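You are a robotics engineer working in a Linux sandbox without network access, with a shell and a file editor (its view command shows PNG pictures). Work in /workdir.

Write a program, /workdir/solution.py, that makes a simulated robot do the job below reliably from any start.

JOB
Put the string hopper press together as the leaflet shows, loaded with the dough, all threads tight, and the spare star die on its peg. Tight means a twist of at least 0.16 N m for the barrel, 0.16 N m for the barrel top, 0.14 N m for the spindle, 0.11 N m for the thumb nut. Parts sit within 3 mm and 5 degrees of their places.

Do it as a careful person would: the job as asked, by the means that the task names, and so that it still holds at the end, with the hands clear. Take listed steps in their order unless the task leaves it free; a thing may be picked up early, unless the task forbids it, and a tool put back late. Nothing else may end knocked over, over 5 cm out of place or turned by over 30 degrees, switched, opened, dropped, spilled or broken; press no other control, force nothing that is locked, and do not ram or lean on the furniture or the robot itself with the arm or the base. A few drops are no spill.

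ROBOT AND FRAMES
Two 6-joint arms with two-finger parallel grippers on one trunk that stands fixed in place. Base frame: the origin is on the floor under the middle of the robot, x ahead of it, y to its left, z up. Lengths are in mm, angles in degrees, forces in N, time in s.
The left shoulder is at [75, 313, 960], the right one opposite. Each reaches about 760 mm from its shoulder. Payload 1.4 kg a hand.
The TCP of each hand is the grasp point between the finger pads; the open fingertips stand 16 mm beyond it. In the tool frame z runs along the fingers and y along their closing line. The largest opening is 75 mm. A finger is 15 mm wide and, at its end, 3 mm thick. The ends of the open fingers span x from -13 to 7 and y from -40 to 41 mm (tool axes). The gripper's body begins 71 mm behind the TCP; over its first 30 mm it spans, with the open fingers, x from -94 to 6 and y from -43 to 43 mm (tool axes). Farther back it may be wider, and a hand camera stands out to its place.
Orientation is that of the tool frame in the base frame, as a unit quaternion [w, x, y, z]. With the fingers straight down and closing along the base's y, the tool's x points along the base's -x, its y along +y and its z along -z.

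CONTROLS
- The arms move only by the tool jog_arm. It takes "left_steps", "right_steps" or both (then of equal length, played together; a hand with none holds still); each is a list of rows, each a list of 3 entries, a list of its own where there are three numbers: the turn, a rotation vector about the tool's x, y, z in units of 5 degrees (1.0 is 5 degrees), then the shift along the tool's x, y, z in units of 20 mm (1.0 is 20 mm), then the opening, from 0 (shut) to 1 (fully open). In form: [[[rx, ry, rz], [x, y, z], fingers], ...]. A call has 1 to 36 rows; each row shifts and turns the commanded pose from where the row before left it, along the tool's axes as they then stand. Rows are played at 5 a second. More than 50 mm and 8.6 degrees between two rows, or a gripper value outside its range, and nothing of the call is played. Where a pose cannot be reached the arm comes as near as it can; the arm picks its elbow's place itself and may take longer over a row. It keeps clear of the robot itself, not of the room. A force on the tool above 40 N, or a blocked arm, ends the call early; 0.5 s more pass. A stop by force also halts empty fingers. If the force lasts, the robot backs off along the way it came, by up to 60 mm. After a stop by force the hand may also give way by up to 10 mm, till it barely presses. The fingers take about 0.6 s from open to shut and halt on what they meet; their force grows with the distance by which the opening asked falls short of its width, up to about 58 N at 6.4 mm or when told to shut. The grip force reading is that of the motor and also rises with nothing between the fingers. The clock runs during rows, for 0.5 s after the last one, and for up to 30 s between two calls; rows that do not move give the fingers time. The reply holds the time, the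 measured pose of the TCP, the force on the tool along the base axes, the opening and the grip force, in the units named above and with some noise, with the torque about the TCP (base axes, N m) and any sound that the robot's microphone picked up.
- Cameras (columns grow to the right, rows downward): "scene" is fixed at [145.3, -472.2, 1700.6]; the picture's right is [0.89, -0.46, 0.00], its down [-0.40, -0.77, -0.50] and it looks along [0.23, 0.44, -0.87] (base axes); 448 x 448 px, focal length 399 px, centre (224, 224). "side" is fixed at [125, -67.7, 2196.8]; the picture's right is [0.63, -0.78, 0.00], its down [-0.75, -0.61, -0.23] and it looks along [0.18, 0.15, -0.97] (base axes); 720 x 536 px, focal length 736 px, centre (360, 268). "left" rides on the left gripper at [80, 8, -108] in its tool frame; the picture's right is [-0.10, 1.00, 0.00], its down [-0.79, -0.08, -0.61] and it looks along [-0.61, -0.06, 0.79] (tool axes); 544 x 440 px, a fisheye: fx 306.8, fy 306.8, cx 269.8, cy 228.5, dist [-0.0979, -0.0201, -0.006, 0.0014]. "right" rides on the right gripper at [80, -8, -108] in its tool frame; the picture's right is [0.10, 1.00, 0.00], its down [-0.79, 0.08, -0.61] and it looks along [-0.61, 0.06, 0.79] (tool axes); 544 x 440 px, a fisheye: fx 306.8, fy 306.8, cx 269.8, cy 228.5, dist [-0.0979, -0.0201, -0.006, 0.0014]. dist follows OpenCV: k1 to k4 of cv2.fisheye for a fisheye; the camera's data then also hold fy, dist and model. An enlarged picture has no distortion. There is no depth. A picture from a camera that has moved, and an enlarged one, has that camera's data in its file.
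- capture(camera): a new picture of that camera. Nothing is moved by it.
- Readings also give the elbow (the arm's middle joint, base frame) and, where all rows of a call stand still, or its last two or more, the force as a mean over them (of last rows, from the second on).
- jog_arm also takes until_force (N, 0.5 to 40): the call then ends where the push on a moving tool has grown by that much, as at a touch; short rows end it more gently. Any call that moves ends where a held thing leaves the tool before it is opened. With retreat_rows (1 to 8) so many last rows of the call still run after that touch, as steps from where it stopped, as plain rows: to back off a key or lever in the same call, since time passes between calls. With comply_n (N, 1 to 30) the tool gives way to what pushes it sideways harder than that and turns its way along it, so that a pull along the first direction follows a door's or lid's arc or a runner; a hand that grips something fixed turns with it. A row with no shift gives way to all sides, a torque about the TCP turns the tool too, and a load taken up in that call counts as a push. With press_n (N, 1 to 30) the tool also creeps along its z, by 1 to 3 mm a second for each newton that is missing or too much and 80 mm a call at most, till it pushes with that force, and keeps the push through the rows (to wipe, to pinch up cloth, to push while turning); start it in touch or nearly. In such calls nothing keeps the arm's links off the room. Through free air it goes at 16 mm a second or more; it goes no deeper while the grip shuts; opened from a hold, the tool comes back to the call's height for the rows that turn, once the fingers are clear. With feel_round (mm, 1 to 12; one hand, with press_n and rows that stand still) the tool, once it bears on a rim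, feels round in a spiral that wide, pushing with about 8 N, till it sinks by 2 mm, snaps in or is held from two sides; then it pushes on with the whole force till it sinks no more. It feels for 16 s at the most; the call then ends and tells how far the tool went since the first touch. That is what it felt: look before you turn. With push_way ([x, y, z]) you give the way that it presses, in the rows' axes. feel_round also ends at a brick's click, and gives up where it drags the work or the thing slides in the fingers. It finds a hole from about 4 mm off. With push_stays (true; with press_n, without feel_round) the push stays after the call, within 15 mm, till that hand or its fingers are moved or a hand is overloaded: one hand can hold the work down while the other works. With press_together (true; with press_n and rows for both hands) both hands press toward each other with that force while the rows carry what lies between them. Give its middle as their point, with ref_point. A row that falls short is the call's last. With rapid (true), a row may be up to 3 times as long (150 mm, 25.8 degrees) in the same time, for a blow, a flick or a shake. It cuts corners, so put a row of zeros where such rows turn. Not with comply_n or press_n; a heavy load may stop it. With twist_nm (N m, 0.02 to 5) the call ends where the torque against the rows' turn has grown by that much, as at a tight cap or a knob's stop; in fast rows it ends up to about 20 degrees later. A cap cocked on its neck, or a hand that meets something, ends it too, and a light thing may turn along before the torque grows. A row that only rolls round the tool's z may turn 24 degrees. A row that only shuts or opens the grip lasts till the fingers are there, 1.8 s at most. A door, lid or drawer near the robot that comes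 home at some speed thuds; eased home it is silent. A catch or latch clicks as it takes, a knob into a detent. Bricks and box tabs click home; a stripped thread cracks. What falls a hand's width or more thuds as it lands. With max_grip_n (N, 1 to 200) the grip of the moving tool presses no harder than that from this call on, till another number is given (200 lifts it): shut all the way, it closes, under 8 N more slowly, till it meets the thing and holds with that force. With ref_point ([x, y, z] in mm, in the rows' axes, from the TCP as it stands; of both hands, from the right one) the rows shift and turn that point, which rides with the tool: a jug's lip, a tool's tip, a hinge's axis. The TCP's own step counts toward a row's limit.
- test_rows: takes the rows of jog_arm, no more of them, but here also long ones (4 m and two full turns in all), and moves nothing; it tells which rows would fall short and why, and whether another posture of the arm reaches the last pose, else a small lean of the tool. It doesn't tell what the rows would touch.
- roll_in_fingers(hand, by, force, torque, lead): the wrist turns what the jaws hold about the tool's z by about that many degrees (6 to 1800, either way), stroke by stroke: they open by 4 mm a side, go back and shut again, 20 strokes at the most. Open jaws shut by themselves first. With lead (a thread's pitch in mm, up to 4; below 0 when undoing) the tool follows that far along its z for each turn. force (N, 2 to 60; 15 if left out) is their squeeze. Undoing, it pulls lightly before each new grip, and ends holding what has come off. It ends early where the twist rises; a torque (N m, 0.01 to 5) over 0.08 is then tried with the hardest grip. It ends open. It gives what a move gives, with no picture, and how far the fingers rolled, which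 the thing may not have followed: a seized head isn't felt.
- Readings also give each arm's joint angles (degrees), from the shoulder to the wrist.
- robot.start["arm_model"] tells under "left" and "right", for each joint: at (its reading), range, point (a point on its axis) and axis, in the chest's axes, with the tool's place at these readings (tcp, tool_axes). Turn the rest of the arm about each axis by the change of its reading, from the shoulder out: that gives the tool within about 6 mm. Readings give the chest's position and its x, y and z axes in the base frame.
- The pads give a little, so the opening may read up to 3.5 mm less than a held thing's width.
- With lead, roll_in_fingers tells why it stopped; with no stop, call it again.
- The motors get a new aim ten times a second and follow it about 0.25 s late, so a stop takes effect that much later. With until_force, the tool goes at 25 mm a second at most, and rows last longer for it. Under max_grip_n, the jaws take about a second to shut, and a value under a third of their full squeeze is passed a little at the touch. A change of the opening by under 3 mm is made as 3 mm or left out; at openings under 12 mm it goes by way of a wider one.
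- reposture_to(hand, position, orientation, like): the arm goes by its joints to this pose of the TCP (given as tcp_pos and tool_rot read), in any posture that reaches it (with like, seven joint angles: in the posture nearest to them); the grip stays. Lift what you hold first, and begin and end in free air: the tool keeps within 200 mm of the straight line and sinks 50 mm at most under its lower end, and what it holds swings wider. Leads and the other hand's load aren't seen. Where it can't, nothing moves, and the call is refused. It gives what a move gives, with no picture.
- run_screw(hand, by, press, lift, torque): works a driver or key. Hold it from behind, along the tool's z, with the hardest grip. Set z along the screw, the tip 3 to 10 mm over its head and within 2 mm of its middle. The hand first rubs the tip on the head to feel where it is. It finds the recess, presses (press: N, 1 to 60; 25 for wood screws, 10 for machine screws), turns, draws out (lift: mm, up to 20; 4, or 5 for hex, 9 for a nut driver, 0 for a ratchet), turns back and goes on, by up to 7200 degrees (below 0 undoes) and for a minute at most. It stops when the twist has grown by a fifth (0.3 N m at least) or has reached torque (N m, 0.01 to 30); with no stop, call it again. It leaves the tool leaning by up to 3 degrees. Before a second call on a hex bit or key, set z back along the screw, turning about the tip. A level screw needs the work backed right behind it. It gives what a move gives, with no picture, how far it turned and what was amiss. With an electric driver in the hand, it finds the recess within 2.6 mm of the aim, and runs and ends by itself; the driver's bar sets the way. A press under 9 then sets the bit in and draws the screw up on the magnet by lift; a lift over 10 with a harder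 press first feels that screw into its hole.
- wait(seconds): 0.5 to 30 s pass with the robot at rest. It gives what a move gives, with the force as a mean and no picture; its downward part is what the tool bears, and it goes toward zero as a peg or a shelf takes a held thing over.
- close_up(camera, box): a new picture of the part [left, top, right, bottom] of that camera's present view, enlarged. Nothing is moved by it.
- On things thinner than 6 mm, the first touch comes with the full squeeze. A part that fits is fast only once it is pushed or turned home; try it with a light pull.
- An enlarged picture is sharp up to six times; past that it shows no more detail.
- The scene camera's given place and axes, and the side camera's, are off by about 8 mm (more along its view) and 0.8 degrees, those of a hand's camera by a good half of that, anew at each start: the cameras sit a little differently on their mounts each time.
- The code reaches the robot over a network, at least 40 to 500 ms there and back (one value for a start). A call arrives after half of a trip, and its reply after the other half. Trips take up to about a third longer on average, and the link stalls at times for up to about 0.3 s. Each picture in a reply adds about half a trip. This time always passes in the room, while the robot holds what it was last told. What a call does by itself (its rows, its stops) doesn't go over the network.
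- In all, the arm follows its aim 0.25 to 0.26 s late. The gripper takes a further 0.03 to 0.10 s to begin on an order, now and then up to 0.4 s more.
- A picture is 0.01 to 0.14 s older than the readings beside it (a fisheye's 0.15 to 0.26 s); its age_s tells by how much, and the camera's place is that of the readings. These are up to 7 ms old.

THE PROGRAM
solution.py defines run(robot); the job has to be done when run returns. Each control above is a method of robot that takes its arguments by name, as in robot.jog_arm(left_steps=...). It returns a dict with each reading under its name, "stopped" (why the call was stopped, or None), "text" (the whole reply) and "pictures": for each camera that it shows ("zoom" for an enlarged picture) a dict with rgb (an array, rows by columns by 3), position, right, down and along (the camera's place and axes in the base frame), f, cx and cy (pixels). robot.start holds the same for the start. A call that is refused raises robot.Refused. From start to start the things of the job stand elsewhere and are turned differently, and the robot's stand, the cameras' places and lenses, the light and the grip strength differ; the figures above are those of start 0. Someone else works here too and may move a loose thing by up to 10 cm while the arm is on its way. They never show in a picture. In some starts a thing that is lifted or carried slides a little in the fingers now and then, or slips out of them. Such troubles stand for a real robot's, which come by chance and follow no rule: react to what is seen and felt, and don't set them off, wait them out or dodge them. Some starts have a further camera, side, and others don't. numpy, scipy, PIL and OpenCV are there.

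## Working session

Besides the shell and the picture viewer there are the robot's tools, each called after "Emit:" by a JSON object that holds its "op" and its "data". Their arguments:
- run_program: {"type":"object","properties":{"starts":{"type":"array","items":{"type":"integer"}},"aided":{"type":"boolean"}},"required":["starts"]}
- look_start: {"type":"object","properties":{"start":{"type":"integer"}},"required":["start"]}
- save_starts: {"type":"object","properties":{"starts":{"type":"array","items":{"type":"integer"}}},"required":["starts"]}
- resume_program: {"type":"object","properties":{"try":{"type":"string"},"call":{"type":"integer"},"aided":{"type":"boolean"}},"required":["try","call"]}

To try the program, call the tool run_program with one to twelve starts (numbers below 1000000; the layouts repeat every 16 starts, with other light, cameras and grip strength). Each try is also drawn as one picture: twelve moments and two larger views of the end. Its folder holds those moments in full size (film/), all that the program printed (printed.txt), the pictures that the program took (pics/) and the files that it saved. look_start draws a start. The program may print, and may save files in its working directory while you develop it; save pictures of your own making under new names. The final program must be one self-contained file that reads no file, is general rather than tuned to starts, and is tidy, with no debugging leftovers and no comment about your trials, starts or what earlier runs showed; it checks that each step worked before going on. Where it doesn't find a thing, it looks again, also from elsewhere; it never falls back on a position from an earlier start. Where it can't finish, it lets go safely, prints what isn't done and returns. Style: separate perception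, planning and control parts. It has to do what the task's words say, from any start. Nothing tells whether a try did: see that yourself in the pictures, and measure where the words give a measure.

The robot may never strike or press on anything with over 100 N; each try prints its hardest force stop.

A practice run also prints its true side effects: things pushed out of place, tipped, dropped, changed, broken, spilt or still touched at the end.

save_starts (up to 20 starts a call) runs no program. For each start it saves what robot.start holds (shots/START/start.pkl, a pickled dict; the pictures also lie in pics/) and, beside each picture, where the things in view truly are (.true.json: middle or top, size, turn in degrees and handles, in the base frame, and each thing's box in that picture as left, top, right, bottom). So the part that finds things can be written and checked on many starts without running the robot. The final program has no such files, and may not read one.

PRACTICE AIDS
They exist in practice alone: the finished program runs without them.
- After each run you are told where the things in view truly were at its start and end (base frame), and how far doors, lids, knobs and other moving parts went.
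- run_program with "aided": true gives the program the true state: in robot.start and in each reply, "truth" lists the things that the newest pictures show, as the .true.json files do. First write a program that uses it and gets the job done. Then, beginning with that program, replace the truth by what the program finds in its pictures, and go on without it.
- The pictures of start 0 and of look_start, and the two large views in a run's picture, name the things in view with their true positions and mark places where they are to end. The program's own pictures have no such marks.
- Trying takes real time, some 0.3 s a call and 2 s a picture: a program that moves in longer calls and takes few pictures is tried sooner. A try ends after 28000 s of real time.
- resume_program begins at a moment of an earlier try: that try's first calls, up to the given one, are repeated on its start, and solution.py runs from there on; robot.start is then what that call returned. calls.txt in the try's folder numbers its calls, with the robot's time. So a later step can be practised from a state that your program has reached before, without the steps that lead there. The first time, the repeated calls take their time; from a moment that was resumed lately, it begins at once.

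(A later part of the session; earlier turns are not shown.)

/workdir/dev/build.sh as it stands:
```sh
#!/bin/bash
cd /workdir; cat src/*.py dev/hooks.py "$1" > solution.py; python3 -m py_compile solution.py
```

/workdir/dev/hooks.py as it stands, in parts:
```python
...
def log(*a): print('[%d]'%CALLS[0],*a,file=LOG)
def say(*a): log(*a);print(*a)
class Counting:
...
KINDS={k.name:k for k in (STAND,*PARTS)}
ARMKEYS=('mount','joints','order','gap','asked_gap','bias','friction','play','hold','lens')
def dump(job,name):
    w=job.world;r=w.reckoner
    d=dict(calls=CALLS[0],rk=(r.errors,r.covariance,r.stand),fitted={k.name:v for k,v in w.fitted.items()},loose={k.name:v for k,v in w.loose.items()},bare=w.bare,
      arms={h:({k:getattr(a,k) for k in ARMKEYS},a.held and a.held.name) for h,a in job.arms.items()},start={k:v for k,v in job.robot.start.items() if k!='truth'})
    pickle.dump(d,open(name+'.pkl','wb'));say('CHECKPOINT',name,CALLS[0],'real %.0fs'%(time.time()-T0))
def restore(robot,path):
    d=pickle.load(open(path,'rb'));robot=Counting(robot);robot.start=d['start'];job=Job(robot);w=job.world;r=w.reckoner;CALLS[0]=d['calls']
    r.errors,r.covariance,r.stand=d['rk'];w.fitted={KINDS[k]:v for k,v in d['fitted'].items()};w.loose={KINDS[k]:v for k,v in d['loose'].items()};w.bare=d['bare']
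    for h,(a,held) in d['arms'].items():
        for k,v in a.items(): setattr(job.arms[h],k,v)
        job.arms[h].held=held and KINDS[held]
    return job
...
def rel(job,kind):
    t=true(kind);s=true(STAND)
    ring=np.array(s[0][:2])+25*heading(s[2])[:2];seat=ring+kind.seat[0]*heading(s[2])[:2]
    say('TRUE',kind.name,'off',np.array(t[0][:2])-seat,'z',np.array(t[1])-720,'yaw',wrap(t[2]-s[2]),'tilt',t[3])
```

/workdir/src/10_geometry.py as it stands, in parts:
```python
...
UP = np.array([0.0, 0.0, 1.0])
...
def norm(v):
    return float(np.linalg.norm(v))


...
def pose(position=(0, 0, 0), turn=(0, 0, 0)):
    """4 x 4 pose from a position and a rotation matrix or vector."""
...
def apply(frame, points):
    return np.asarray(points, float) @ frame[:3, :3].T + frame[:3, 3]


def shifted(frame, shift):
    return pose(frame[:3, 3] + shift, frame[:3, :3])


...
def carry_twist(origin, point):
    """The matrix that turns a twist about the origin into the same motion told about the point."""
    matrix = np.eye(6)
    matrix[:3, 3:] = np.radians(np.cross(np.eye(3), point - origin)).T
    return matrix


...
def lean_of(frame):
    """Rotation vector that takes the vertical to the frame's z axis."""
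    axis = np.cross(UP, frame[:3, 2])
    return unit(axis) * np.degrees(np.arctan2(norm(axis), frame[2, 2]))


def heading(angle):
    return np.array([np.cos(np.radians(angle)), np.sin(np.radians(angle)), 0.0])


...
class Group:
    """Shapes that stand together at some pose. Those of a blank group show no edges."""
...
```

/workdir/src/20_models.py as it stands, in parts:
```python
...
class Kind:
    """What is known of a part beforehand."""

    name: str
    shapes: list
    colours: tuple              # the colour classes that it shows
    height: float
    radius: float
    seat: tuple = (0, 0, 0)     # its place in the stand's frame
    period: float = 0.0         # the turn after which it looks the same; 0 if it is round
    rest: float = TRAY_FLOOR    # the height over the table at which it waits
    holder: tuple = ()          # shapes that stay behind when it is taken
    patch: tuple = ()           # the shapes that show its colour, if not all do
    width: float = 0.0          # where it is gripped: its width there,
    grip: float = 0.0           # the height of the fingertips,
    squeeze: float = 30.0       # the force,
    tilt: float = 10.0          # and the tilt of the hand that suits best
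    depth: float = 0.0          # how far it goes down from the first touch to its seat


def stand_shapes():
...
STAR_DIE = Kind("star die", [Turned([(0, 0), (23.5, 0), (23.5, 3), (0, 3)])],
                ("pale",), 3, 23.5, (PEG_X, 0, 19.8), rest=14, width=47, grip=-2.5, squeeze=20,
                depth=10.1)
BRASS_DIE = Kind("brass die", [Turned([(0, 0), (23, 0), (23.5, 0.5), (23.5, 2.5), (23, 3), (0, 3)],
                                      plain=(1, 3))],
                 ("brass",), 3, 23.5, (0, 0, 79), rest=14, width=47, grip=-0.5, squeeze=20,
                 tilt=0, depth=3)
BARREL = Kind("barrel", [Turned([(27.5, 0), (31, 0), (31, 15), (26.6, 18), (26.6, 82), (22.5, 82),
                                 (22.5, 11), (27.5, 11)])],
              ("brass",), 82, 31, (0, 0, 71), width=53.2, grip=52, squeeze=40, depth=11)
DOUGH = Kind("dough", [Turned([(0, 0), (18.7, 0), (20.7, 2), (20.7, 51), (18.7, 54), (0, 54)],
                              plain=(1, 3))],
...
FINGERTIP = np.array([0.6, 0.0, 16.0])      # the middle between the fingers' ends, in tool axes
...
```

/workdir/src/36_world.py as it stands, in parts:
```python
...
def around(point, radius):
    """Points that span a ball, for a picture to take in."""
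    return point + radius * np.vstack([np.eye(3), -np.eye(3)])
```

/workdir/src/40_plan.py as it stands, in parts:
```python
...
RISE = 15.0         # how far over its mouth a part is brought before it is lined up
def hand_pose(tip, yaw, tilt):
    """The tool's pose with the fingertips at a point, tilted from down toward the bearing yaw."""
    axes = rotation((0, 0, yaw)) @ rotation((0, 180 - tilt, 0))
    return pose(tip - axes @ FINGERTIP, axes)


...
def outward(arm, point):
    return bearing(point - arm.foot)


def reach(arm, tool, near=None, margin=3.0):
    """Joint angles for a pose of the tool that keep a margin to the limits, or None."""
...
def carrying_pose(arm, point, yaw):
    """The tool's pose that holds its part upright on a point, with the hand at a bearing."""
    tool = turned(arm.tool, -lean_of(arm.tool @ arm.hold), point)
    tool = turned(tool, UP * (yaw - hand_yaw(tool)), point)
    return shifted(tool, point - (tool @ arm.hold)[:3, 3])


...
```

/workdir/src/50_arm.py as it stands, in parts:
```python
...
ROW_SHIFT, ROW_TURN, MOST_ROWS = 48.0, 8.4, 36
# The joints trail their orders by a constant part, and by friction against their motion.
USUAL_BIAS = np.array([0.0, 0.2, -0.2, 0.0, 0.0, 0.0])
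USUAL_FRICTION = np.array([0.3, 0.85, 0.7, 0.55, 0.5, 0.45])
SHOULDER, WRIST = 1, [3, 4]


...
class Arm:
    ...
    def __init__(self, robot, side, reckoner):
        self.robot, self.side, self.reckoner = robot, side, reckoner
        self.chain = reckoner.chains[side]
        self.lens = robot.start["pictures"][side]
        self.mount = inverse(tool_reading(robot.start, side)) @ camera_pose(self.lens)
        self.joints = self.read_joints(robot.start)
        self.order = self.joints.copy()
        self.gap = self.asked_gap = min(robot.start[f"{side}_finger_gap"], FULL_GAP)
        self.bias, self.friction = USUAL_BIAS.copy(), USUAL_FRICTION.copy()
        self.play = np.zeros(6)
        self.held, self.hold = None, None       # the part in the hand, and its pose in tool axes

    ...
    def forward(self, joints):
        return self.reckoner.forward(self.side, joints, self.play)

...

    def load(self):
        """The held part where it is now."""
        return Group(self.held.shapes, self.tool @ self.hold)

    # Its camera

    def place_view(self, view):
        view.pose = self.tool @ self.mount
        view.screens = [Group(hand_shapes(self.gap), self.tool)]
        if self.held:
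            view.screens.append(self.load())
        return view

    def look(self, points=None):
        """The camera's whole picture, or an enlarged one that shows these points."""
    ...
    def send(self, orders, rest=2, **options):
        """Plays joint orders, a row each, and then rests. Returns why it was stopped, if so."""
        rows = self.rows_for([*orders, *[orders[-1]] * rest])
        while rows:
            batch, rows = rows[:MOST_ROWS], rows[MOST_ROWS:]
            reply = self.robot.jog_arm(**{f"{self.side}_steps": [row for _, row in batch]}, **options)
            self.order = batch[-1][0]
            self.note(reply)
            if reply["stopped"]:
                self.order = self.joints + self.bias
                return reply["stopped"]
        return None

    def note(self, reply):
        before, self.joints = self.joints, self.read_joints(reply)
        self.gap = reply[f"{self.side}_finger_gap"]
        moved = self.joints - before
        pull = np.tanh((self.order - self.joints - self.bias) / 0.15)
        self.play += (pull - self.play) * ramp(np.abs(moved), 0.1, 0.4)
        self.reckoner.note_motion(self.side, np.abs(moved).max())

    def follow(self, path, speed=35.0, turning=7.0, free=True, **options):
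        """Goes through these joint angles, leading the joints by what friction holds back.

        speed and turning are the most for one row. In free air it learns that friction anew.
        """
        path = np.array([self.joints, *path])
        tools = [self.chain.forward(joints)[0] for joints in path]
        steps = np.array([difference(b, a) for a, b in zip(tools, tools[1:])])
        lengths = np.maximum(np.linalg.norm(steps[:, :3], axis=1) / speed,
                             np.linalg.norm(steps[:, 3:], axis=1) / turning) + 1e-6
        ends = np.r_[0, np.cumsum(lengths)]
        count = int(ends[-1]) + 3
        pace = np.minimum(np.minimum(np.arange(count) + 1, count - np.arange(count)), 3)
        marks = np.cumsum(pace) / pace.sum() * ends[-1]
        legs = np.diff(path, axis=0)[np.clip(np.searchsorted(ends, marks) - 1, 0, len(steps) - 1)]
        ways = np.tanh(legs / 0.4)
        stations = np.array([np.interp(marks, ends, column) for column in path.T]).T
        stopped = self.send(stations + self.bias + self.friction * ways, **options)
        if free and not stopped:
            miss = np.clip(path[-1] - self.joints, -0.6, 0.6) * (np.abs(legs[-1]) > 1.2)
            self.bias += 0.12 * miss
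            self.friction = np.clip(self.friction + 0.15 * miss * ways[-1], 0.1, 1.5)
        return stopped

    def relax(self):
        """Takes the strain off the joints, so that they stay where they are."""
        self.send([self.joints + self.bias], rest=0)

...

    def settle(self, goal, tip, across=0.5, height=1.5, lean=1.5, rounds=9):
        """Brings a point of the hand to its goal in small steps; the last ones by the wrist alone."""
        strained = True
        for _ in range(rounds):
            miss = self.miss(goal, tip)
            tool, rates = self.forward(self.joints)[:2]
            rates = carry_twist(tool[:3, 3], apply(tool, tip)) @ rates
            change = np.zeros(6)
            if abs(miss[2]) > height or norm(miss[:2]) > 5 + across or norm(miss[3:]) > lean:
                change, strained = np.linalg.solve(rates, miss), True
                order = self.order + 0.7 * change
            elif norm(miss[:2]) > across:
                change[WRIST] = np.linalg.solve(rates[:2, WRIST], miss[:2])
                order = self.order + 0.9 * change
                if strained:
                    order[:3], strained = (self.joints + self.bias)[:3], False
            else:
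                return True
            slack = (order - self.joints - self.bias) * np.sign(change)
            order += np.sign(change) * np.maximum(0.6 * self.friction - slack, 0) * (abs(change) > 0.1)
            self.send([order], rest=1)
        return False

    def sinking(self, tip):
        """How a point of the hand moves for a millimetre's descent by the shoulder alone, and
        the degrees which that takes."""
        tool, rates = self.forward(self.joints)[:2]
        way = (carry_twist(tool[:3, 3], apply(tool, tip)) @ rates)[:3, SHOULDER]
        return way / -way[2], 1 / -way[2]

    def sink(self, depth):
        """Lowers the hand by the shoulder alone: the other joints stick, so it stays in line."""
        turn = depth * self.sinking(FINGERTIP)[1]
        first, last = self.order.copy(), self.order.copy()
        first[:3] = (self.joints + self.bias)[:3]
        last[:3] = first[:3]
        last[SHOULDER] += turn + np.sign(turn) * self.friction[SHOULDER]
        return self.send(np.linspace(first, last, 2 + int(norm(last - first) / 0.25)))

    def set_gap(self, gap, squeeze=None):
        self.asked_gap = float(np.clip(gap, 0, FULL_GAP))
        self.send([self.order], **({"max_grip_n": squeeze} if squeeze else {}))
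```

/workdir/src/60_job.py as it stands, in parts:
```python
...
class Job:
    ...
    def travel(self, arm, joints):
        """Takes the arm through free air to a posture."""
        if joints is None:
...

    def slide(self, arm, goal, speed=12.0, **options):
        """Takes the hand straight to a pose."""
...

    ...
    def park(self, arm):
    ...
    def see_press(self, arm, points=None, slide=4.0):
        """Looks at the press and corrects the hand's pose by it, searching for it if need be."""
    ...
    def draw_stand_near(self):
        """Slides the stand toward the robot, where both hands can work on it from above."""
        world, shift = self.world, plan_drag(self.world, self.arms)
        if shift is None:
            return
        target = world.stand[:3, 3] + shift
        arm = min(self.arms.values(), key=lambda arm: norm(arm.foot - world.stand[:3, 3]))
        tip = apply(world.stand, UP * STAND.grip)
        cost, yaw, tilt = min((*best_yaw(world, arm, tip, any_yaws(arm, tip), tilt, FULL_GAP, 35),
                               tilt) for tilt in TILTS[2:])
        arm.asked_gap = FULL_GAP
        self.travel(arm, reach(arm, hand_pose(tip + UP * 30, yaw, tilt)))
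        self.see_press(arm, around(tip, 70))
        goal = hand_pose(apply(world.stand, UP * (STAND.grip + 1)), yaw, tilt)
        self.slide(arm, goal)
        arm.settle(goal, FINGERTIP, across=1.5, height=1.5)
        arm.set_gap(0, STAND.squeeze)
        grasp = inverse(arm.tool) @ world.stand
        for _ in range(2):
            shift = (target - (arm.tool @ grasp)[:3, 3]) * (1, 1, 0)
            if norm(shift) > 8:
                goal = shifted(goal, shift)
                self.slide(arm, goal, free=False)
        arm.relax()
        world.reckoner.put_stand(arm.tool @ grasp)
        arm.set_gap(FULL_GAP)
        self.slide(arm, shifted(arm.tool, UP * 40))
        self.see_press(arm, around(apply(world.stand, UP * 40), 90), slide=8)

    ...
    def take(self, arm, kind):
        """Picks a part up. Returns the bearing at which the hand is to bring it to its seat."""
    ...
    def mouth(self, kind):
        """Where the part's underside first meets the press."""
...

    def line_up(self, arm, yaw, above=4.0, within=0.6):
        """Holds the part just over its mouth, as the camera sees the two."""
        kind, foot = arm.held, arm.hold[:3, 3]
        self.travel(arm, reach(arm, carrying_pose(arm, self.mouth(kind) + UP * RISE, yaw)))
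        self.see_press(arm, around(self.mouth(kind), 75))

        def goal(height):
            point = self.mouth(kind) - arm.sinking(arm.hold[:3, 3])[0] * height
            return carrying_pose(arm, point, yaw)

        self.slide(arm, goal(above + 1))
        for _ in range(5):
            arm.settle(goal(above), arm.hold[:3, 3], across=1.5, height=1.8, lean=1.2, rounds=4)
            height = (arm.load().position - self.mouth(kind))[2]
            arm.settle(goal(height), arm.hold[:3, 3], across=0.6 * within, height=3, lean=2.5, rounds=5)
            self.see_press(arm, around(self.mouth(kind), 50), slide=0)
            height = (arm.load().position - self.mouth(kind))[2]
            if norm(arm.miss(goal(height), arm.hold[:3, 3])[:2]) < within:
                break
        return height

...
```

Emit:
{"op": "run_program", "data": {"starts": [0,5], "aided": true}}

```text
start 0: the program ran to its end; ended at 158 s after 64 calls; force stops 0; side effects: none; picture: runs/017_start0/film.png
truly, at the start (base frame, mm): press stand middle [520.0, 114.0, 761.0], turned 172.0 degrees; brass die middle [444.0, 320.0, 735.0], turned -93.0 degrees; star die middle [449.0, 424.0, 735.0], turned -93.0 degrees; dough roll middle [569.0, 418.0, 751.0], turned -93.0 degrees; piston middle [403.0, -112.0, 736.0], turned -83.0 degrees; cross handle middle [483.0, -152.0, 731.0], turned -83.0 degrees; barrel middle [556.0, -93.0, 765.0], turned -83.0 degrees; barrel top middle [590.0, 335.0, 742.0], turned -64.0 degrees; spindle middle [569.0, -197.0, 769.0], turned -83.0 degrees; thumb nut middle [416.0, -216.0, 736.0], turned -83.0 degrees; yellow t-shirt middle [532.0, 700.0, 742.0], its own corners (two of the hem, then the upper outer ends) [[481.0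, 676.0, 723.0], [536.0, 706.0, 722.0], [565.0, 638.0, 721.0], [488.0, 815.0, 721.0]], the middle of its top edge [578.0, 735.0, 722.0], 22% lying open; parts tray middle [512.0, 376.0, 727.0], turned -93.0 degrees; parts tray middle [484.0, -162.0, 733.0], turned -83.0 degrees
truly, at the end (base frame, mm): press stand middle [520.0, 114.0, 761.0], turned 172.0 degrees; brass die middle [444.0, 320.0, 735.0], turned -93.0 degrees; star die middle [449.0, 424.0, 735.0], turned -93.0 degrees; dough roll middle [569.0, 418.0, 751.0], turned -93.0 degrees; piston middle [403.0, -112.0, 736.0], turned -83.0 degrees; cross handle middle [483.0, -152.0, 731.0], turned -83.0 degrees; barrel middle [556.0, -93.0, 765.0], turned -83.0 degrees; barrel top middle [590.0, 335.0, 742.0], turned -64.0 degrees; spindle middle [569.0, -197.0, 769.0], turned -83.0 degrees; thumb nut middle [416.0, -216.0, 736.0], turned -83.0 degrees; parts tray middle [484.0, -162.0, 733.0], turned -83.0 degrees; yellow t-shirt middle [532.0, 700.0, 742.0], its own corners (two of the hem, then the upper outer ends) [[481.0, 676.0, 723.0], [536.0, 706.0, 722.0], [565.0, 638.0, 721.0], [488.0, 815.0, 721.0]], the middle of its top edge [578.0, 735.0, 722.0], 22% lying open; parts tray middle [512.0, 376.0, 727.0], turned -93.0 degrees
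0 lat [0.54 0.16 0.76 0.12 0.53 0.65] z [-0.21  0.08 -0.01  0.29  0.1  -0.  ] creep [ 0.1 -0.   0.2] lag [ 0.84 -0.03 -0.21  0.45]
1 lat [1.04 0.98 0.39 0.38 0.43 0.76] z [-0.03  0.46 -0.84  0.16  0.48  0.26] creep [ 0.1  0.  -0. ] lag [-0.5   0.12 -0.14 -0.36]
2 lat [0.72 0.95 0.39 0.17 0.25 0.57] z [ 0.54 -0.25 -0.16  0.04  0.95 -0.17] creep [ 0.1  0.  -0. ] lag [-0.85  0.41 -0.28 -0.18]
3 lat [1.18 0.27 0.71 1.41 0.95 0.74] z [ 0.31 -0.4  -0.89  1.61 -0.6  -0.09] creep [ 0.1  -0.04  0.2 ] lag [ 0.65  0.26 -0.07 -0.09]
4 lat [1.55 0.61 0.34 0.56 0.69 0.56] z [ 0.71  0.02  0.21 -1.19  0.42 -0.3 ] creep [ 0.1 -0.1  0.2] lag [ 0.58  0.34 -0.38 -0.41]
5 lat [1.67 1.07 0.26 0.24 0.33 0.25] z [ 0.07 -0.22 -0.13  0.69 -0.11  0.38] creep [ 0.03 -0.19  0.2 ] lag [ 0.48  0.29 -0.13 -0.31]
6 lat [1.72 0.62 0.45 0.25 0.57 0.12] z [ 0.56 -0.35  0.55 -0.55  0.95 -1.65] creep [0.14 0.03 0.2 ] lag [ 0.26  0.84 -0.66 -0.13]
7 lat [2.03 0.66 0.31 0.46 0.35 0.82] z [ 0.44 -0.55  0.05 -0.56  0.45 -0.66] creep [ 0.1 -0.   0.2] lag [ 0.4   0.7  -0.49  0.04]

start 5: the program ran to its end; ended at 156 s after 64 calls; force stops 0; side effects: none; picture: runs/017_start5/film.png
truly, at the start (base frame, mm): press stand middle [537.0, -7.0, 761.0], turned -98.0 degrees; brass die middle [412.0, 218.0, 735.0], turned -96.0 degrees; star die middle [422.0, 322.0, 735.0], turned -96.0 degrees; dough roll middle [499.0, 330.0, 751.0], turned -174.0 degrees; piston middle [385.0, -200.0, 736.0], turned -89.0 degrees; cross handle middle [461.0, -248.0, 731.0], turned -89.0 degrees; barrel middle [539.0, -196.0, 765.0], turned -89.0 degrees; barrel top middle [482.0, 238.0, 742.0], turned -94.0 degrees; spindle middle [542.0, -301.0, 769.0], turned -89.0 degrees; thumb nut middle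 [387.0, -305.0, 736.0], turned -89.0 degrees; parts tray middle [482.0, 271.0, 727.0], turned -96.0 degrees; parts tray middle [461.0, -258.0, 733.0], turned -89.0 degrees
truly, at the end (base frame, mm): press stand middle [537.0, -7.0, 761.0], turned -98.0 degrees; brass die middle [412.0, 218.0, 735.0], turned -96.0 degrees; star die middle [422.0, 322.0, 735.0], turned -96.0 degrees; dough roll middle [499.0, 330.0, 751.0], turned -174.0 degrees; piston middle [385.0, -200.0, 736.0], turned -89.0 degrees; cross handle middle [461.0, -248.0, 731.0], turned -89.0 degrees; barrel middle [539.0, -196.0, 765.0], turned -89.0 degrees; barrel top middle [482.0, 238.0, 742.0], turned -94.0 degrees; spindle middle [542.0, -301.0, 769.0], turned -89.0 degrees; thumb nut middle [387.0, -305.0, 736.0], turned -89.0 degrees; parts tray middle [461.0, -258.0, 733.0], turned -89.0 degrees; parts tray middle [482.0, 271.0, 727.0], turned -96.0 degrees
0 lat [2.77 2.2  0.32 0.59 1.18 1.12] z [-0.73  1.2  -0.01 -1.01  0.8   0.38] creep [ 0.2 -0.   0.2] lag [ 0.79 -0.06  0.1   0.49]
1 lat [1.01 1.6  1.52 1.7  0.21 1.12] z [ 0.18 -0.94  0.07 -0.93  0.87  0.37] creep [0.1 0.  0. ] lag [-0.95  0.82 -0.58 -0.43]
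2 lat [1.21 1.36 1.6  0.3  0.76 0.51] z [-0.56 -0.16  0.24  0.15  0.24  0.75] creep [0.1 0.  0. ] lag [-1.04  0.71 -0.38  0.67]
3 lat [2.03 2.36 0.36 0.73 0.5  0.74] z [-0.68  1.44 -1.16 -0.68  1.03  0.33] creep [0.2 0.  0.2] lag [ 0.08  0.82 -0.4  -0.66]
4 lat [1.26 0.84 1.32 1.36 1.37 1.91] z [-0.08  0.04 -0.57  1.85 -2.58  0.83] creep [0.11 0.03 0.2 ] lag [ 0.47  0.57 -0.59 -0.84]
5 lat [1.77 0.79 0.53 0.62 1.18 0.65] z [-0.64 -0.33 -0.14 -0.63  1.97  0.27] creep [ 0.1 -0.   0.1] lag [ 0.41  0.44 -0.02 -0.48]
6 lat [1.24 1.28 1.53 1.2  0.49 1.74] z [-0.26  0.86 -1.35  0.64 -1.54 -0.84] creep [0.1 0.  0.2] lag [ 0.65  0.81 -0.68 -0.23]
7 lat [1.53 0.39 0.57 0.08 1.15 0.65] z [-0.97  0.41 -0.48  1.42 -1.78  1.22] creep [ 0.2 -0.   0.2] lag [ 0.33  0.64 -0.26 -0.34]
```

```bash
cd /workdir; cat > dev/x5.py <<'E'
@guarded
def run(robot):
    job=Job(Counting(robot));a=job.arms['right'];rng=np.random.default_rng(1)
    a.bias=np.array([0,0,-.1,0,0,0.]);a.friction=fr=np.array([.27,.7,.55,.45,.4,.35])
    res={m:[] for m in 'ABC'}
    for trial in range(24):
        tip=np.array([330+rng.uniform(0,60),-250+rng.uniform(-50,50),900+rng.uniform(0,80)])
        goal=hand_pose(tip,rng.uniform(-50,50),10);q=reach(a,goal)
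        a.follow([q],free=False);mode='ABC'[trial%3]
        lagk=np.zeros(6)+.35;out=[];base=a.joints+a.bias;prev=np.zeros(6);stuck=np.zeros(6)
        for it in range(10):
            tool,rates=a.forward(a.joints)[:2]
            rates=carry_twist(tool[:3,3],apply(tool,FINGERTIP))@rates
            miss=a.miss(goal,FINGERTIP);out.append(round(norm(miss[:2]),1))
            if norm(miss[:2])<.45: break
            ch=np.zeros(6);ch[WRIST]=np.linalg.solve(rates[:2,WRIST],miss[:2])
            act=np.abs(ch)*np.linalg.norm(rates[:2],axis=0)>.3
            mid=a.joints+a.bias;j0=a.joints.copy()
            if mode=='A':
                way=np.sign(ch)*act;stuck=stuck*(way==prev)
                a.send([mid+ch*act+way*(.3+stuck)],rest=1)
                stuck=(stuck+.15)*(np.abs(a.joints-j0)<.08);prev=way
            else:
                way=np.where(prev!=0,prev,np.sign(ch))*act;prev=np.where(act,way,prev)
                end=mid+ch*act+way*lagk;top=end-way*(2.0 if mode=='B' else 3.0)
                a.send([top,top,*(np.linspace(top,end,3)[1:] if mode=='B' else [end])],rest=2)
                lagk+=.7*(j0+ch-a.joints)*way
        res[mode].append(len(out)-1);log(trial,mode,out);say(mode,*out)
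    say(res)
E
dev/build.sh dev/x5.py
```

```text
(no output)
```

Emit:
{"op": "run_program", "data": {"starts": [5,7], "aided": true}}

```text
start 5: the program ran to its end; ended at 185 s after 107 calls; force stops 0; side effects: none; picture: runs/018_start5/film.png
truly, at the start (base frame, mm): press stand middle [537.0, -7.0, 761.0], turned -98.0 degrees; brass die middle [412.0, 218.0, 735.0], turned -96.0 degrees; star die middle [422.0, 322.0, 735.0], turned -96.0 degrees; dough roll middle [499.0, 330.0, 751.0], turned -174.0 degrees; piston middle [385.0, -200.0, 736.0], turned -89.0 degrees; cross handle middle [461.0, -248.0, 731.0], turned -89.0 degrees; barrel middle [539.0, -196.0, 765.0], turned -89.0 degrees; barrel top middle [482.0, 238.0, 742.0], turned -94.0 degrees; spindle middle [542.0, -301.0, 769.0], turned -89.0 degrees; thumb nut middle [387.0, -305.0, 736.0], turned -89.0 degrees; parts tray middle [482.0, 271.0, 727.0], turned -96.0 degrees; parts tray middle [461.0, -258.0, 733.0], turned -89.0 degrees
truly, at the end (base frame, mm): press stand middle [537.0, -7.0, 761.0], turned -98.0 degrees; brass die middle [412.0, 218.0, 735.0], turned -96.0 degrees; star die middle [422.0, 322.0, 735.0], turned -96.0 degrees; dough roll middle [499.0, 330.0, 751.0], turned -174.0 degrees; piston middle [385.0, -200.0, 736.0], turned -89.0 degrees; cross handle middle [461.0, -248.0, 731.0], turned -89.0 degrees; barrel middle [539.0, -196.0, 765.0], turned -89.0 degrees; barrel top middle [482.0, 238.0, 742.0], turned -94.0 degrees; spindle middle [542.0, -301.0, 769.0], turned -89.0 degrees; thumb nut middle [387.0, -305.0, 736.0], turned -89.0 degrees; parts tray middle [461.0, -258.0, 733.0], turned -89.0 degrees; parts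 tray middle [482.0, 271.0, 727.0], turned -96.0 degrees
A 1.5 1.2 0.9 1.1 0.4
B 2.5 0.3
C 1.2 0.1
A 0.6 0.7 0.3
B 2.6 0.8 1.0 0.3
C 1.0 0.4
A 1.6 0.9 0.8 1.0 0.6 0.5 0.1
B 0.8 0.9 0.5 0.4
C 1.6 0.8 0.9 1.1 2.0 1.2 3.9 2.1 0.5 1.4
A 1.3 0.9 0.3
B 2.3 1.4 0.5 0.1
C 1.4 2.4 0.3
A 2.4 1.9 1.3 0.9 1.4 0.4
B 2.1 0.3
C 0.4
A 2.1 1.4 0.9 0.3
B 3.5 1.1 1.0 0.6 0.8 0.9 0.5 0.6 0.6 0.3
C 0.4
A 2.1 1.1 1.1 1.5 1.8 0.2
B 1.1 1.1 1.0 0.5 0.3
C 1.1 1.7 1.4 0.9 0.8 1.9 0.3
A 1.8 1.1 1.3 0.9 0.9 0.7 0.7 0.4
B 2.4 1.0 0.0
C 1.5 0.9 0.5 0.1
{'A': [4, 2, 6, 2, 5, 3, 5, 7], 'B': [1, 3, 3, 3, 1, 9, 4, 2], 'C': [1, 1, 9, 2, 0, 0, 6, 3]}

start 7: the program ran to its end; ended at 251 s after 127 calls; force stops 0; side effects: none; picture: runs/018_start7/film.png
truly, at the start (base frame, mm): press stand middle [548.0, -3.0, 761.0], turned 130.0 degrees; brass die middle [441.0, 221.0, 735.0], turned -94.0 degrees; star die middle [449.0, 326.0, 735.0], turned -94.0 degrees; dough roll middle [569.0, 316.0, 751.0], turned -94.0 degrees; piston middle [403.0, -216.0, 736.0], turned -89.0 degrees; cross handle middle [479.0, -264.0, 731.0], turned -89.0 degrees; barrel middle [558.0, -213.0, 765.0], turned -89.0 degrees; barrel top middle [588.0, 246.0, 742.0], turned -8.0 degrees; spindle middle [560.0, -318.0, 769.0], turned -89.0 degrees; thumb nut middle [405.0, -321.0, 736.0], turned -89.0 degrees; parts tray middle [479.0, -274.0, 733.0], turned -89.0 degrees; parts tray middle [511.0, 276.0, 727.0], turned -94.0 degrees; yellow t-shirt middle [532.0, 600.0, 742.0], its own corners (two of the hem, then the upper outer ends) [[481.0, 576.0, 723.0], [536.0, 606.0, 722.0], [565.0, 538.0, 721.0], [488.0, 715.0, 721.0]], the middle of its top edge [578.0, 635.0, 722.0], 22%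 lying open
truly, at the end (base frame, mm): press stand middle [548.0, -3.0, 761.0], turned 130.0 degrees; brass die middle [441.0, 221.0, 735.0], turned -94.0 degrees; star die middle [449.0, 326.0, 735.0], turned -94.0 degrees; dough roll middle [569.0, 316.0, 751.0], turned -94.0 degrees; piston middle [403.0, -216.0, 736.0], turned -89.0 degrees; cross handle middle [479.0, -264.0, 731.0], turned -89.0 degrees; barrel middle [558.0, -213.0, 765.0], turned -89.0 degrees; barrel top middle [588.0, 246.0, 742.0], turned -8.0 degrees; spindle middle [560.0, -318.0, 769.0], turned -89.0 degrees; thumb nut middle [405.0, -321.0, 736.0], turned -89.0 degrees; parts tray middle [479.0, -274.0, 733.0], turned -89.0 degrees; parts tray middle [511.0, 276.0, 727.0], turned -94.0 degrees; yellow t-shirt middle [532.0, 600.0, 742.0], its own corners (two of the hem, then the upper outer ends) [[481.0, 576.0, 723.0], [536.0, 606.0, 722.0], [565.0, 538.0, 721.0], [488.0, 715.0, 721.0]], the middle of its top edge [578.0, 635.0, 722.0], 22% lying open
A 1.6 1.1 0.8 0.8 0.1
B 3.1 1.1 0.2
C 0.9 1.4 1.0 1.6 1.0 0.4
A 3.0 1.5 1.2 0.6 0.6 1.4 0.7 0.3
B 1.8 1.1 0.2
C 1.9 0.8 0.7 0.8 0.9 1.7 1.7 0.6 0.6 2.3
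A 2.9 0.4
B 1.7 1.5 1.0 0.6 0.5 0.6 2.1 1.4 1.9 1.3
C 2.5 2.9 0.9 1.6 1.7 0.6 0.5 0.8 1.3 1.1
A 2.5 1.8 1.2 1.1 1.1 1.0 0.3
B 3.5 1.7 1.9 1.1 0.9 0.6 0.6 1.8 0.6 0.4
C 2.5 1.4 1.1 1.2 1.5 2.2 0.2
A 0.4
B 1.4 0.1
C 0.9 1.5 0.4
A 1.2 1.3 0.4
B 1.8 1.4 0.3
C 2.2 0.1
A 1.1 1.8 0.5 0.9 0.7 0.2
B 2.2 1.0 0.8 0.7 0.2
C 2.4 0.9 0.7 0.4
A 0.5 0.8 0.5 0.6 0.3
B 2.6 0.2
C 1.6 0.8 0.9 0.8 1.0 1.5 0.4
{'A': [4, 7, 1, 6, 0, 2, 5, 4], 'B': [2, 2, 9, 9, 1, 2, 4, 1], 'C': [5, 9, 9, 6, 2, 1, 3, 6]}
```

```bash
cd /workdir; python3 - <<'E'
import re
p='src/50_arm.py';s=open(p).read()
s=s.replace('''# The joints trail their orders by a constant part, and by friction against their motion.
USUAL_BIAS = np.array([0.0, 0.2, -0.2, 0.0, 0.0, 0.0])
USUAL_FRICTION = np.array([0.3, 0.85, 0.7, 0.55, 0.5, 0.45])
SHOULDER, WRIST = 1, [3, 4]
''','''# The joints trail their orders: by their friction (degrees), and by their load (N m a degree).
FRICTION = np.array([0.3, 0.75, 0.6, 0.45, 0.4, 0.38])
STIFFNESS = np.array([1.4, 1.4, 1.4, 0.175, 0.175, 0.175])
SHOULDER, WRIST, ROLL = 1, [3, 4], 5
''')
s=s.replace("        self.bias, self.friction = USUAL_BIAS.copy(), USUAL_FRICTION.copy()\n","")
s=s.replace('''    def load(self):
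        """The held part where it is now."""
        return Group(self.held.shapes, self.tool @ self.hold)
''','''    def load(self):
        """The held part where it is now."""
        return Group(self.held.shapes, self.tool @ self.hold)

    def lead(self, joints, push=0.0):
        """How far the orders must lead the joints to bear the held part and to push down."""
        lever = np.degrees(self.chain.forward(joints)[1][2]) / 1000
        return ((self.held.weight if self.held else 0.0) - push) * lever / STIFFNESS

    @property
    def ease(self):
        """The orders under which the joints stay where they are, with no strain."""
        return self.joints + self.lead(self.joints)
''')
s=s.replace("self.order = self.joints + self.bias\n                return","self.order = self.ease\n                return")
s=s.replace("np.tanh((self.order - self.joints - self.bias) / 0.15)","np.tanh((self.order - self.ease) / 0.15)")
s=s.replace("turning=7.0, free=True, **options","turning=7.0, **options").replace(" In free air it learns that friction anew.","")
a=s.index("        stopped = self.send(stations + self.bias");b=s.index("    def relax")
s=s[:a]+"        leads = np.array([self.lead(joints) for joints in stations])\n        return self.send(stations + leads + FRICTION * ways, **options)\n\n"+s[b:]
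s=s.replace("self.send([self.joints + self.bias], rest=0)","self.send([self.ease], rest=0)")
a=s.index("    def settle");b=s.index("    def sinking")
s=s[:a]+'''    def rates(self, tip):
        """The twist of a point of the hand (tool axes) for a degree of each joint."""
        tool, rates = self.forward(self.joints)[:2]
        return carry_twist(tool[:3, 3], apply(tool, tip)) @ rates

    def settle(self, goal, tip, across=0.5, height=1.5, lean=1.5, rounds=12):
        """Brings a point of the hand to its goal in small steps, by as few joints as will do.

        A joint that sticks is led further each time. Tells if the goal was reached.
        """
        extra, last = np.zeros(6), np.ones(6)
        for _ in range(rounds):
            miss, rates, change = self.miss(goal, tip), self.rates(tip), np.zeros(6)
            if norm(miss[:2]) > 5 + across or abs(miss[2]) > 4 + height or norm(miss[3:]) > lean:
                change = np.linalg.solve(rates, miss)
            elif abs(miss[2]) > height:
                change[[SHOULDER, *WRIST]] = np.linalg.solve(rates[:3, [SHOULDER, *WRIST]], miss[:3])
            elif norm(miss[:2]) > across:
                change[WRIST] = np.linalg.solve(rates[:2, WRIST], miss[:2])
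            else:
                return True
            way = np.sign(change) * (np.abs(change) > 0.15 * min(across, 1))
            extra, before = extra * (way == last), self.joints
            order = self.ease + change * np.abs(way) + way * (0.7 * FRICTION + extra)
            self.send([np.where((way == 0) & (last == 0), self.order, order)], rest=1)
            extra = (extra + 0.15) * (np.abs(self.joints - before) < 0.5 * np.abs(change))
            last = way
        return False

'''+s[b:]
s=s.replace('''        tool, rates = self.forward(self.joints)[:2]
        way = (carry_twist(tool[:3, 3], apply(tool, tip)) @ rates)[:3, SHOULDER]
''','''        way = self.rates(tip)[:3, SHOULDER]
''')
a=s.index("        first, last = self.order.copy()");b=s.index("    def set_gap")
s=s[:a]+'''        first, last = self.ease, self.ease
        last[SHOULDER] += turn + np.sign(turn) * FRICTION[SHOULDER]
        return self.send(np.linspace(first, last, 2 + int(norm(last - first) / 0.25)))

'''+s[b:]
open(p,'w').write(s)
p='src/20_models.py';s=open(p).read()
s=s.replace("    depth: float = 0.0          # how far it goes down from the first touch to its seat\n","    depth: float = 0.0          # how far it goes down from the first touch to its seat\n    weight: float = 0.0\n")
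s=s.replace("squeeze=40, depth=11)\nDOUGH","squeeze=40, depth=11, weight=0)\nDOUGH")
open(p,'w').write(s)
p='src/60_job.py';s=open(p).read()
s=s.replace(", free=False","")
a=s.index("    def line_up");b=s.index("HANDS =")
s=s[:a]+'''    def over_mouth(self, arm):
        """How high the held part, or else the fingertips beside it, stand over its mouth."""
        return (arm.load().position - self.mouth(arm.held))[2]

    def line_up(self, arm, yaw, touch=0.0, above=3.5, within=0.6):
        """Holds the part so that sinking takes it to its mouth, as the camera sees the two.

        touch is the part's height over the mouth at which the sinking will end.
        """
        kind = arm.held

        def goal(height):
            way = arm.sinking(arm.hold[:3, 3])[0]
            return carrying_pose(arm, self.mouth(kind) + UP * touch - way * (height - touch), yaw)

        self.slide(arm, goal(touch + above))
        for _ in range(5):
            arm.settle(goal(touch + above), arm.hold[:3, 3], across=2.5, height=1.8, lean=1.2, rounds=6)
            arm.settle(goal(self.over_mouth(arm)), arm.hold[:3, 3], across=0.7 * within, height=3, lean=3)
            self.see_press(arm, around(self.mouth(kind), 50), slide=0)
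            if norm(arm.miss(goal(self.over_mouth(arm)), arm.hold[:3, 3])[:2]) < within:
                break

    def bring(self, arm, yaw):
        """Carries the part to some way over its mouth, and looks at the two."""
        kind = arm.held
        self.travel(arm, reach(arm, carrying_pose(arm, self.mouth(kind) + UP * RISE, yaw)))
        self.see_press(arm, around(self.mouth(kind), 75))

    def let_go(self, arm, rise=30.0):
        arm.set_gap(arm.held.width + 8)
        arm.held = None
        self.slide(arm, shifted(arm.tool, UP * rise))


'''+s[b:]
open(p,'w').write(s)
p='dev/hooks.py';s=open(p).read()
s=s.replace("'bias','friction',","").replace("for k,v in a.items(): setattr","for k,v in a.items():\n            if k in ARMKEYS: setattr")
open(p,'w').write(s)
E
cat > dev/x3.py <<'E'
@guarded
def run(robot):
    job=restore(robot,'/workdir/runs/014_start0/prep.pkl');w=job.world
    a=job.arms['left']
    for k in (STAR_DIE,BRASS_DIE):
        yaw=job.take(a,k);job.bring(a,yaw)
        touch=0 if k is STAR_DIE else max(0,(a.load().position-apply(a.tool,FINGERTIP))[2])
        job.line_up(a,yaw,touch);h=job.over_mouth(a);say(k.name,'touch',touch,'lean',lean_of(a.load().pose),'off',a.load().position-job.mouth(k))
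        a.sink(h+k.depth+1 if k is STAR_DIE else h-touch+1);job.see_press(a,around(job.mouth(k),50));say('off',a.load().position-job.mouth(k),lean_of(a.load().pose))
        job.let_go(a);w.fitted[k]=pose(k.seat);job.see_press(a,around(job.mouth(k),50));rel(job,k)
    job.park(a);dump(job,'dies')
    a=job.arms['right'];k=BARREL;yaw=job.take(a,k);job.bring(a,yaw)
    say('yaw',yaw,outward(a,job.mouth(k)),a.joints)
    for dz in (30,-30,30,-30):
        job.slide(a,shifted(a.tool,UP*dz+heading(outward(a,job.mouth(k)))*dz*.7))
    dump(job,'barrel')
E
dev/build.sh dev/x3.py
```

```text
(no output)
```

Emit:
{"op": "resume_program", "data": {"try": "014_start0", "call": 45, "aided": true}}

```text
start 0: the program ran to its end; ended at 217 s after 89 calls; force stops 0; side effects: press barrel is still touched; picture: runs/019_start0/film.png
truly, at the start (base frame, mm): press stand middle [520.0, 114.0, 761.0], turned 172.0 degrees; brass die middle [444.0, 320.0, 735.0], turned -93.0 degrees; star die middle [449.0, 424.0, 735.0], turned -93.0 degrees; dough roll middle [569.0, 418.0, 751.0], turned -93.0 degrees; piston middle [403.0, -112.0, 736.0], turned -83.0 degrees; cross handle middle [483.0, -152.0, 731.0], turned -83.0 degrees; barrel middle [556.0, -93.0, 765.0], turned -83.0 degrees; barrel top middle [590.0, 335.0, 742.0], turned -64.0 degrees; spindle middle [569.0, -197.0, 769.0], turned -83.0 degrees; thumb nut middle [416.0, -216.0, 736.0], turned -83.0 degrees; yellow t-shirt middle [532.0, 700.0, 742.0], its own corners (two of the hem, then the upper outer ends) [[481.0, 676.0, 723.0], [536.0, 706.0, 722.0], [565.0, 638.0, 721.0], [488.0, 815.0, 721.0]], the middle of its top edge [578.0, 735.0, 722.0], 22% lying open; parts tray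 middle [512.0, 376.0, 727.0], turned -93.0 degrees; parts tray middle [484.0, -162.0, 733.0], turned -83.0 degrees
truly, at the end (base frame, mm): press stand middle [394.0, 58.0, 761.0], turned 179.0 degrees; brass die middle [368.0, 59.0, 800.0], turned -135.0 degrees; star die middle [457.0, 56.0, 741.0], turned -139.0 degrees; dough roll middle [569.0, 418.0, 751.0], turned -93.0 degrees; piston middle [403.0, -112.0, 736.0], turned -83.0 degrees; cross handle middle [483.0, -152.0, 731.0], turned -83.0 degrees; barrel middle [408.0, 31.0, 847.0], turned -58.0 degrees; barrel top middle [590.0, 335.0, 742.0], turned -64.0 degrees; spindle middle [569.0, -197.0, 769.0], turned -83.0 degrees; thumb nut middle [416.0, -216.0, 736.0], turned -83.0 degrees; parts tray middle [484.0, -162.0, 733.0], turned -83.0 degrees; parts tray middle [512.0, 376.0, 727.0], turned -93.0 degrees; leaflet middle [816.0, 53.0, 853.0], turned -89.0 degrees; yellow t-shirt middle [532.0, 700.0, 742.0], its own corners (two of the hem, then the upper outer ends) [[481.0, 676.0, 723.0], [536.0, 706.0, 722.0], [565.0, 638.0, 721.0], [488.0, 815.0, 721.0]], the middle of its top edge [578.0, 735.0, 722.0], 22% lying open
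star die touch 0 lean [-0.36  0.25  0.  ] off [ 1.87 -1.14  5.45]
off [-1.11  0.3  -7.13] [ 0.17  0.97 -0.  ]
TRUE star die off [-1.09  0.12] z [20. 23.] yaw 42.0 tilt 0
brass die touch 0.7227874078035939 lean [ 0.39 -0.28  0.  ] off [ 1.46 -1.27  6.34]
off [-0.54  0.23  1.86] [ 0.39 -0.03  0.  ]
TRUE brass die off [-1.    0.56] z [79. 82.] yaw 47.0 tilt 0
CHECKPOINT dies 120 real 105s
yaw 49.971201794294025 50.091126429228034 [46.79 43.41 69.36 50.   95.68 -1.86]
CHECKPOINT barrel 134 real 137s
```

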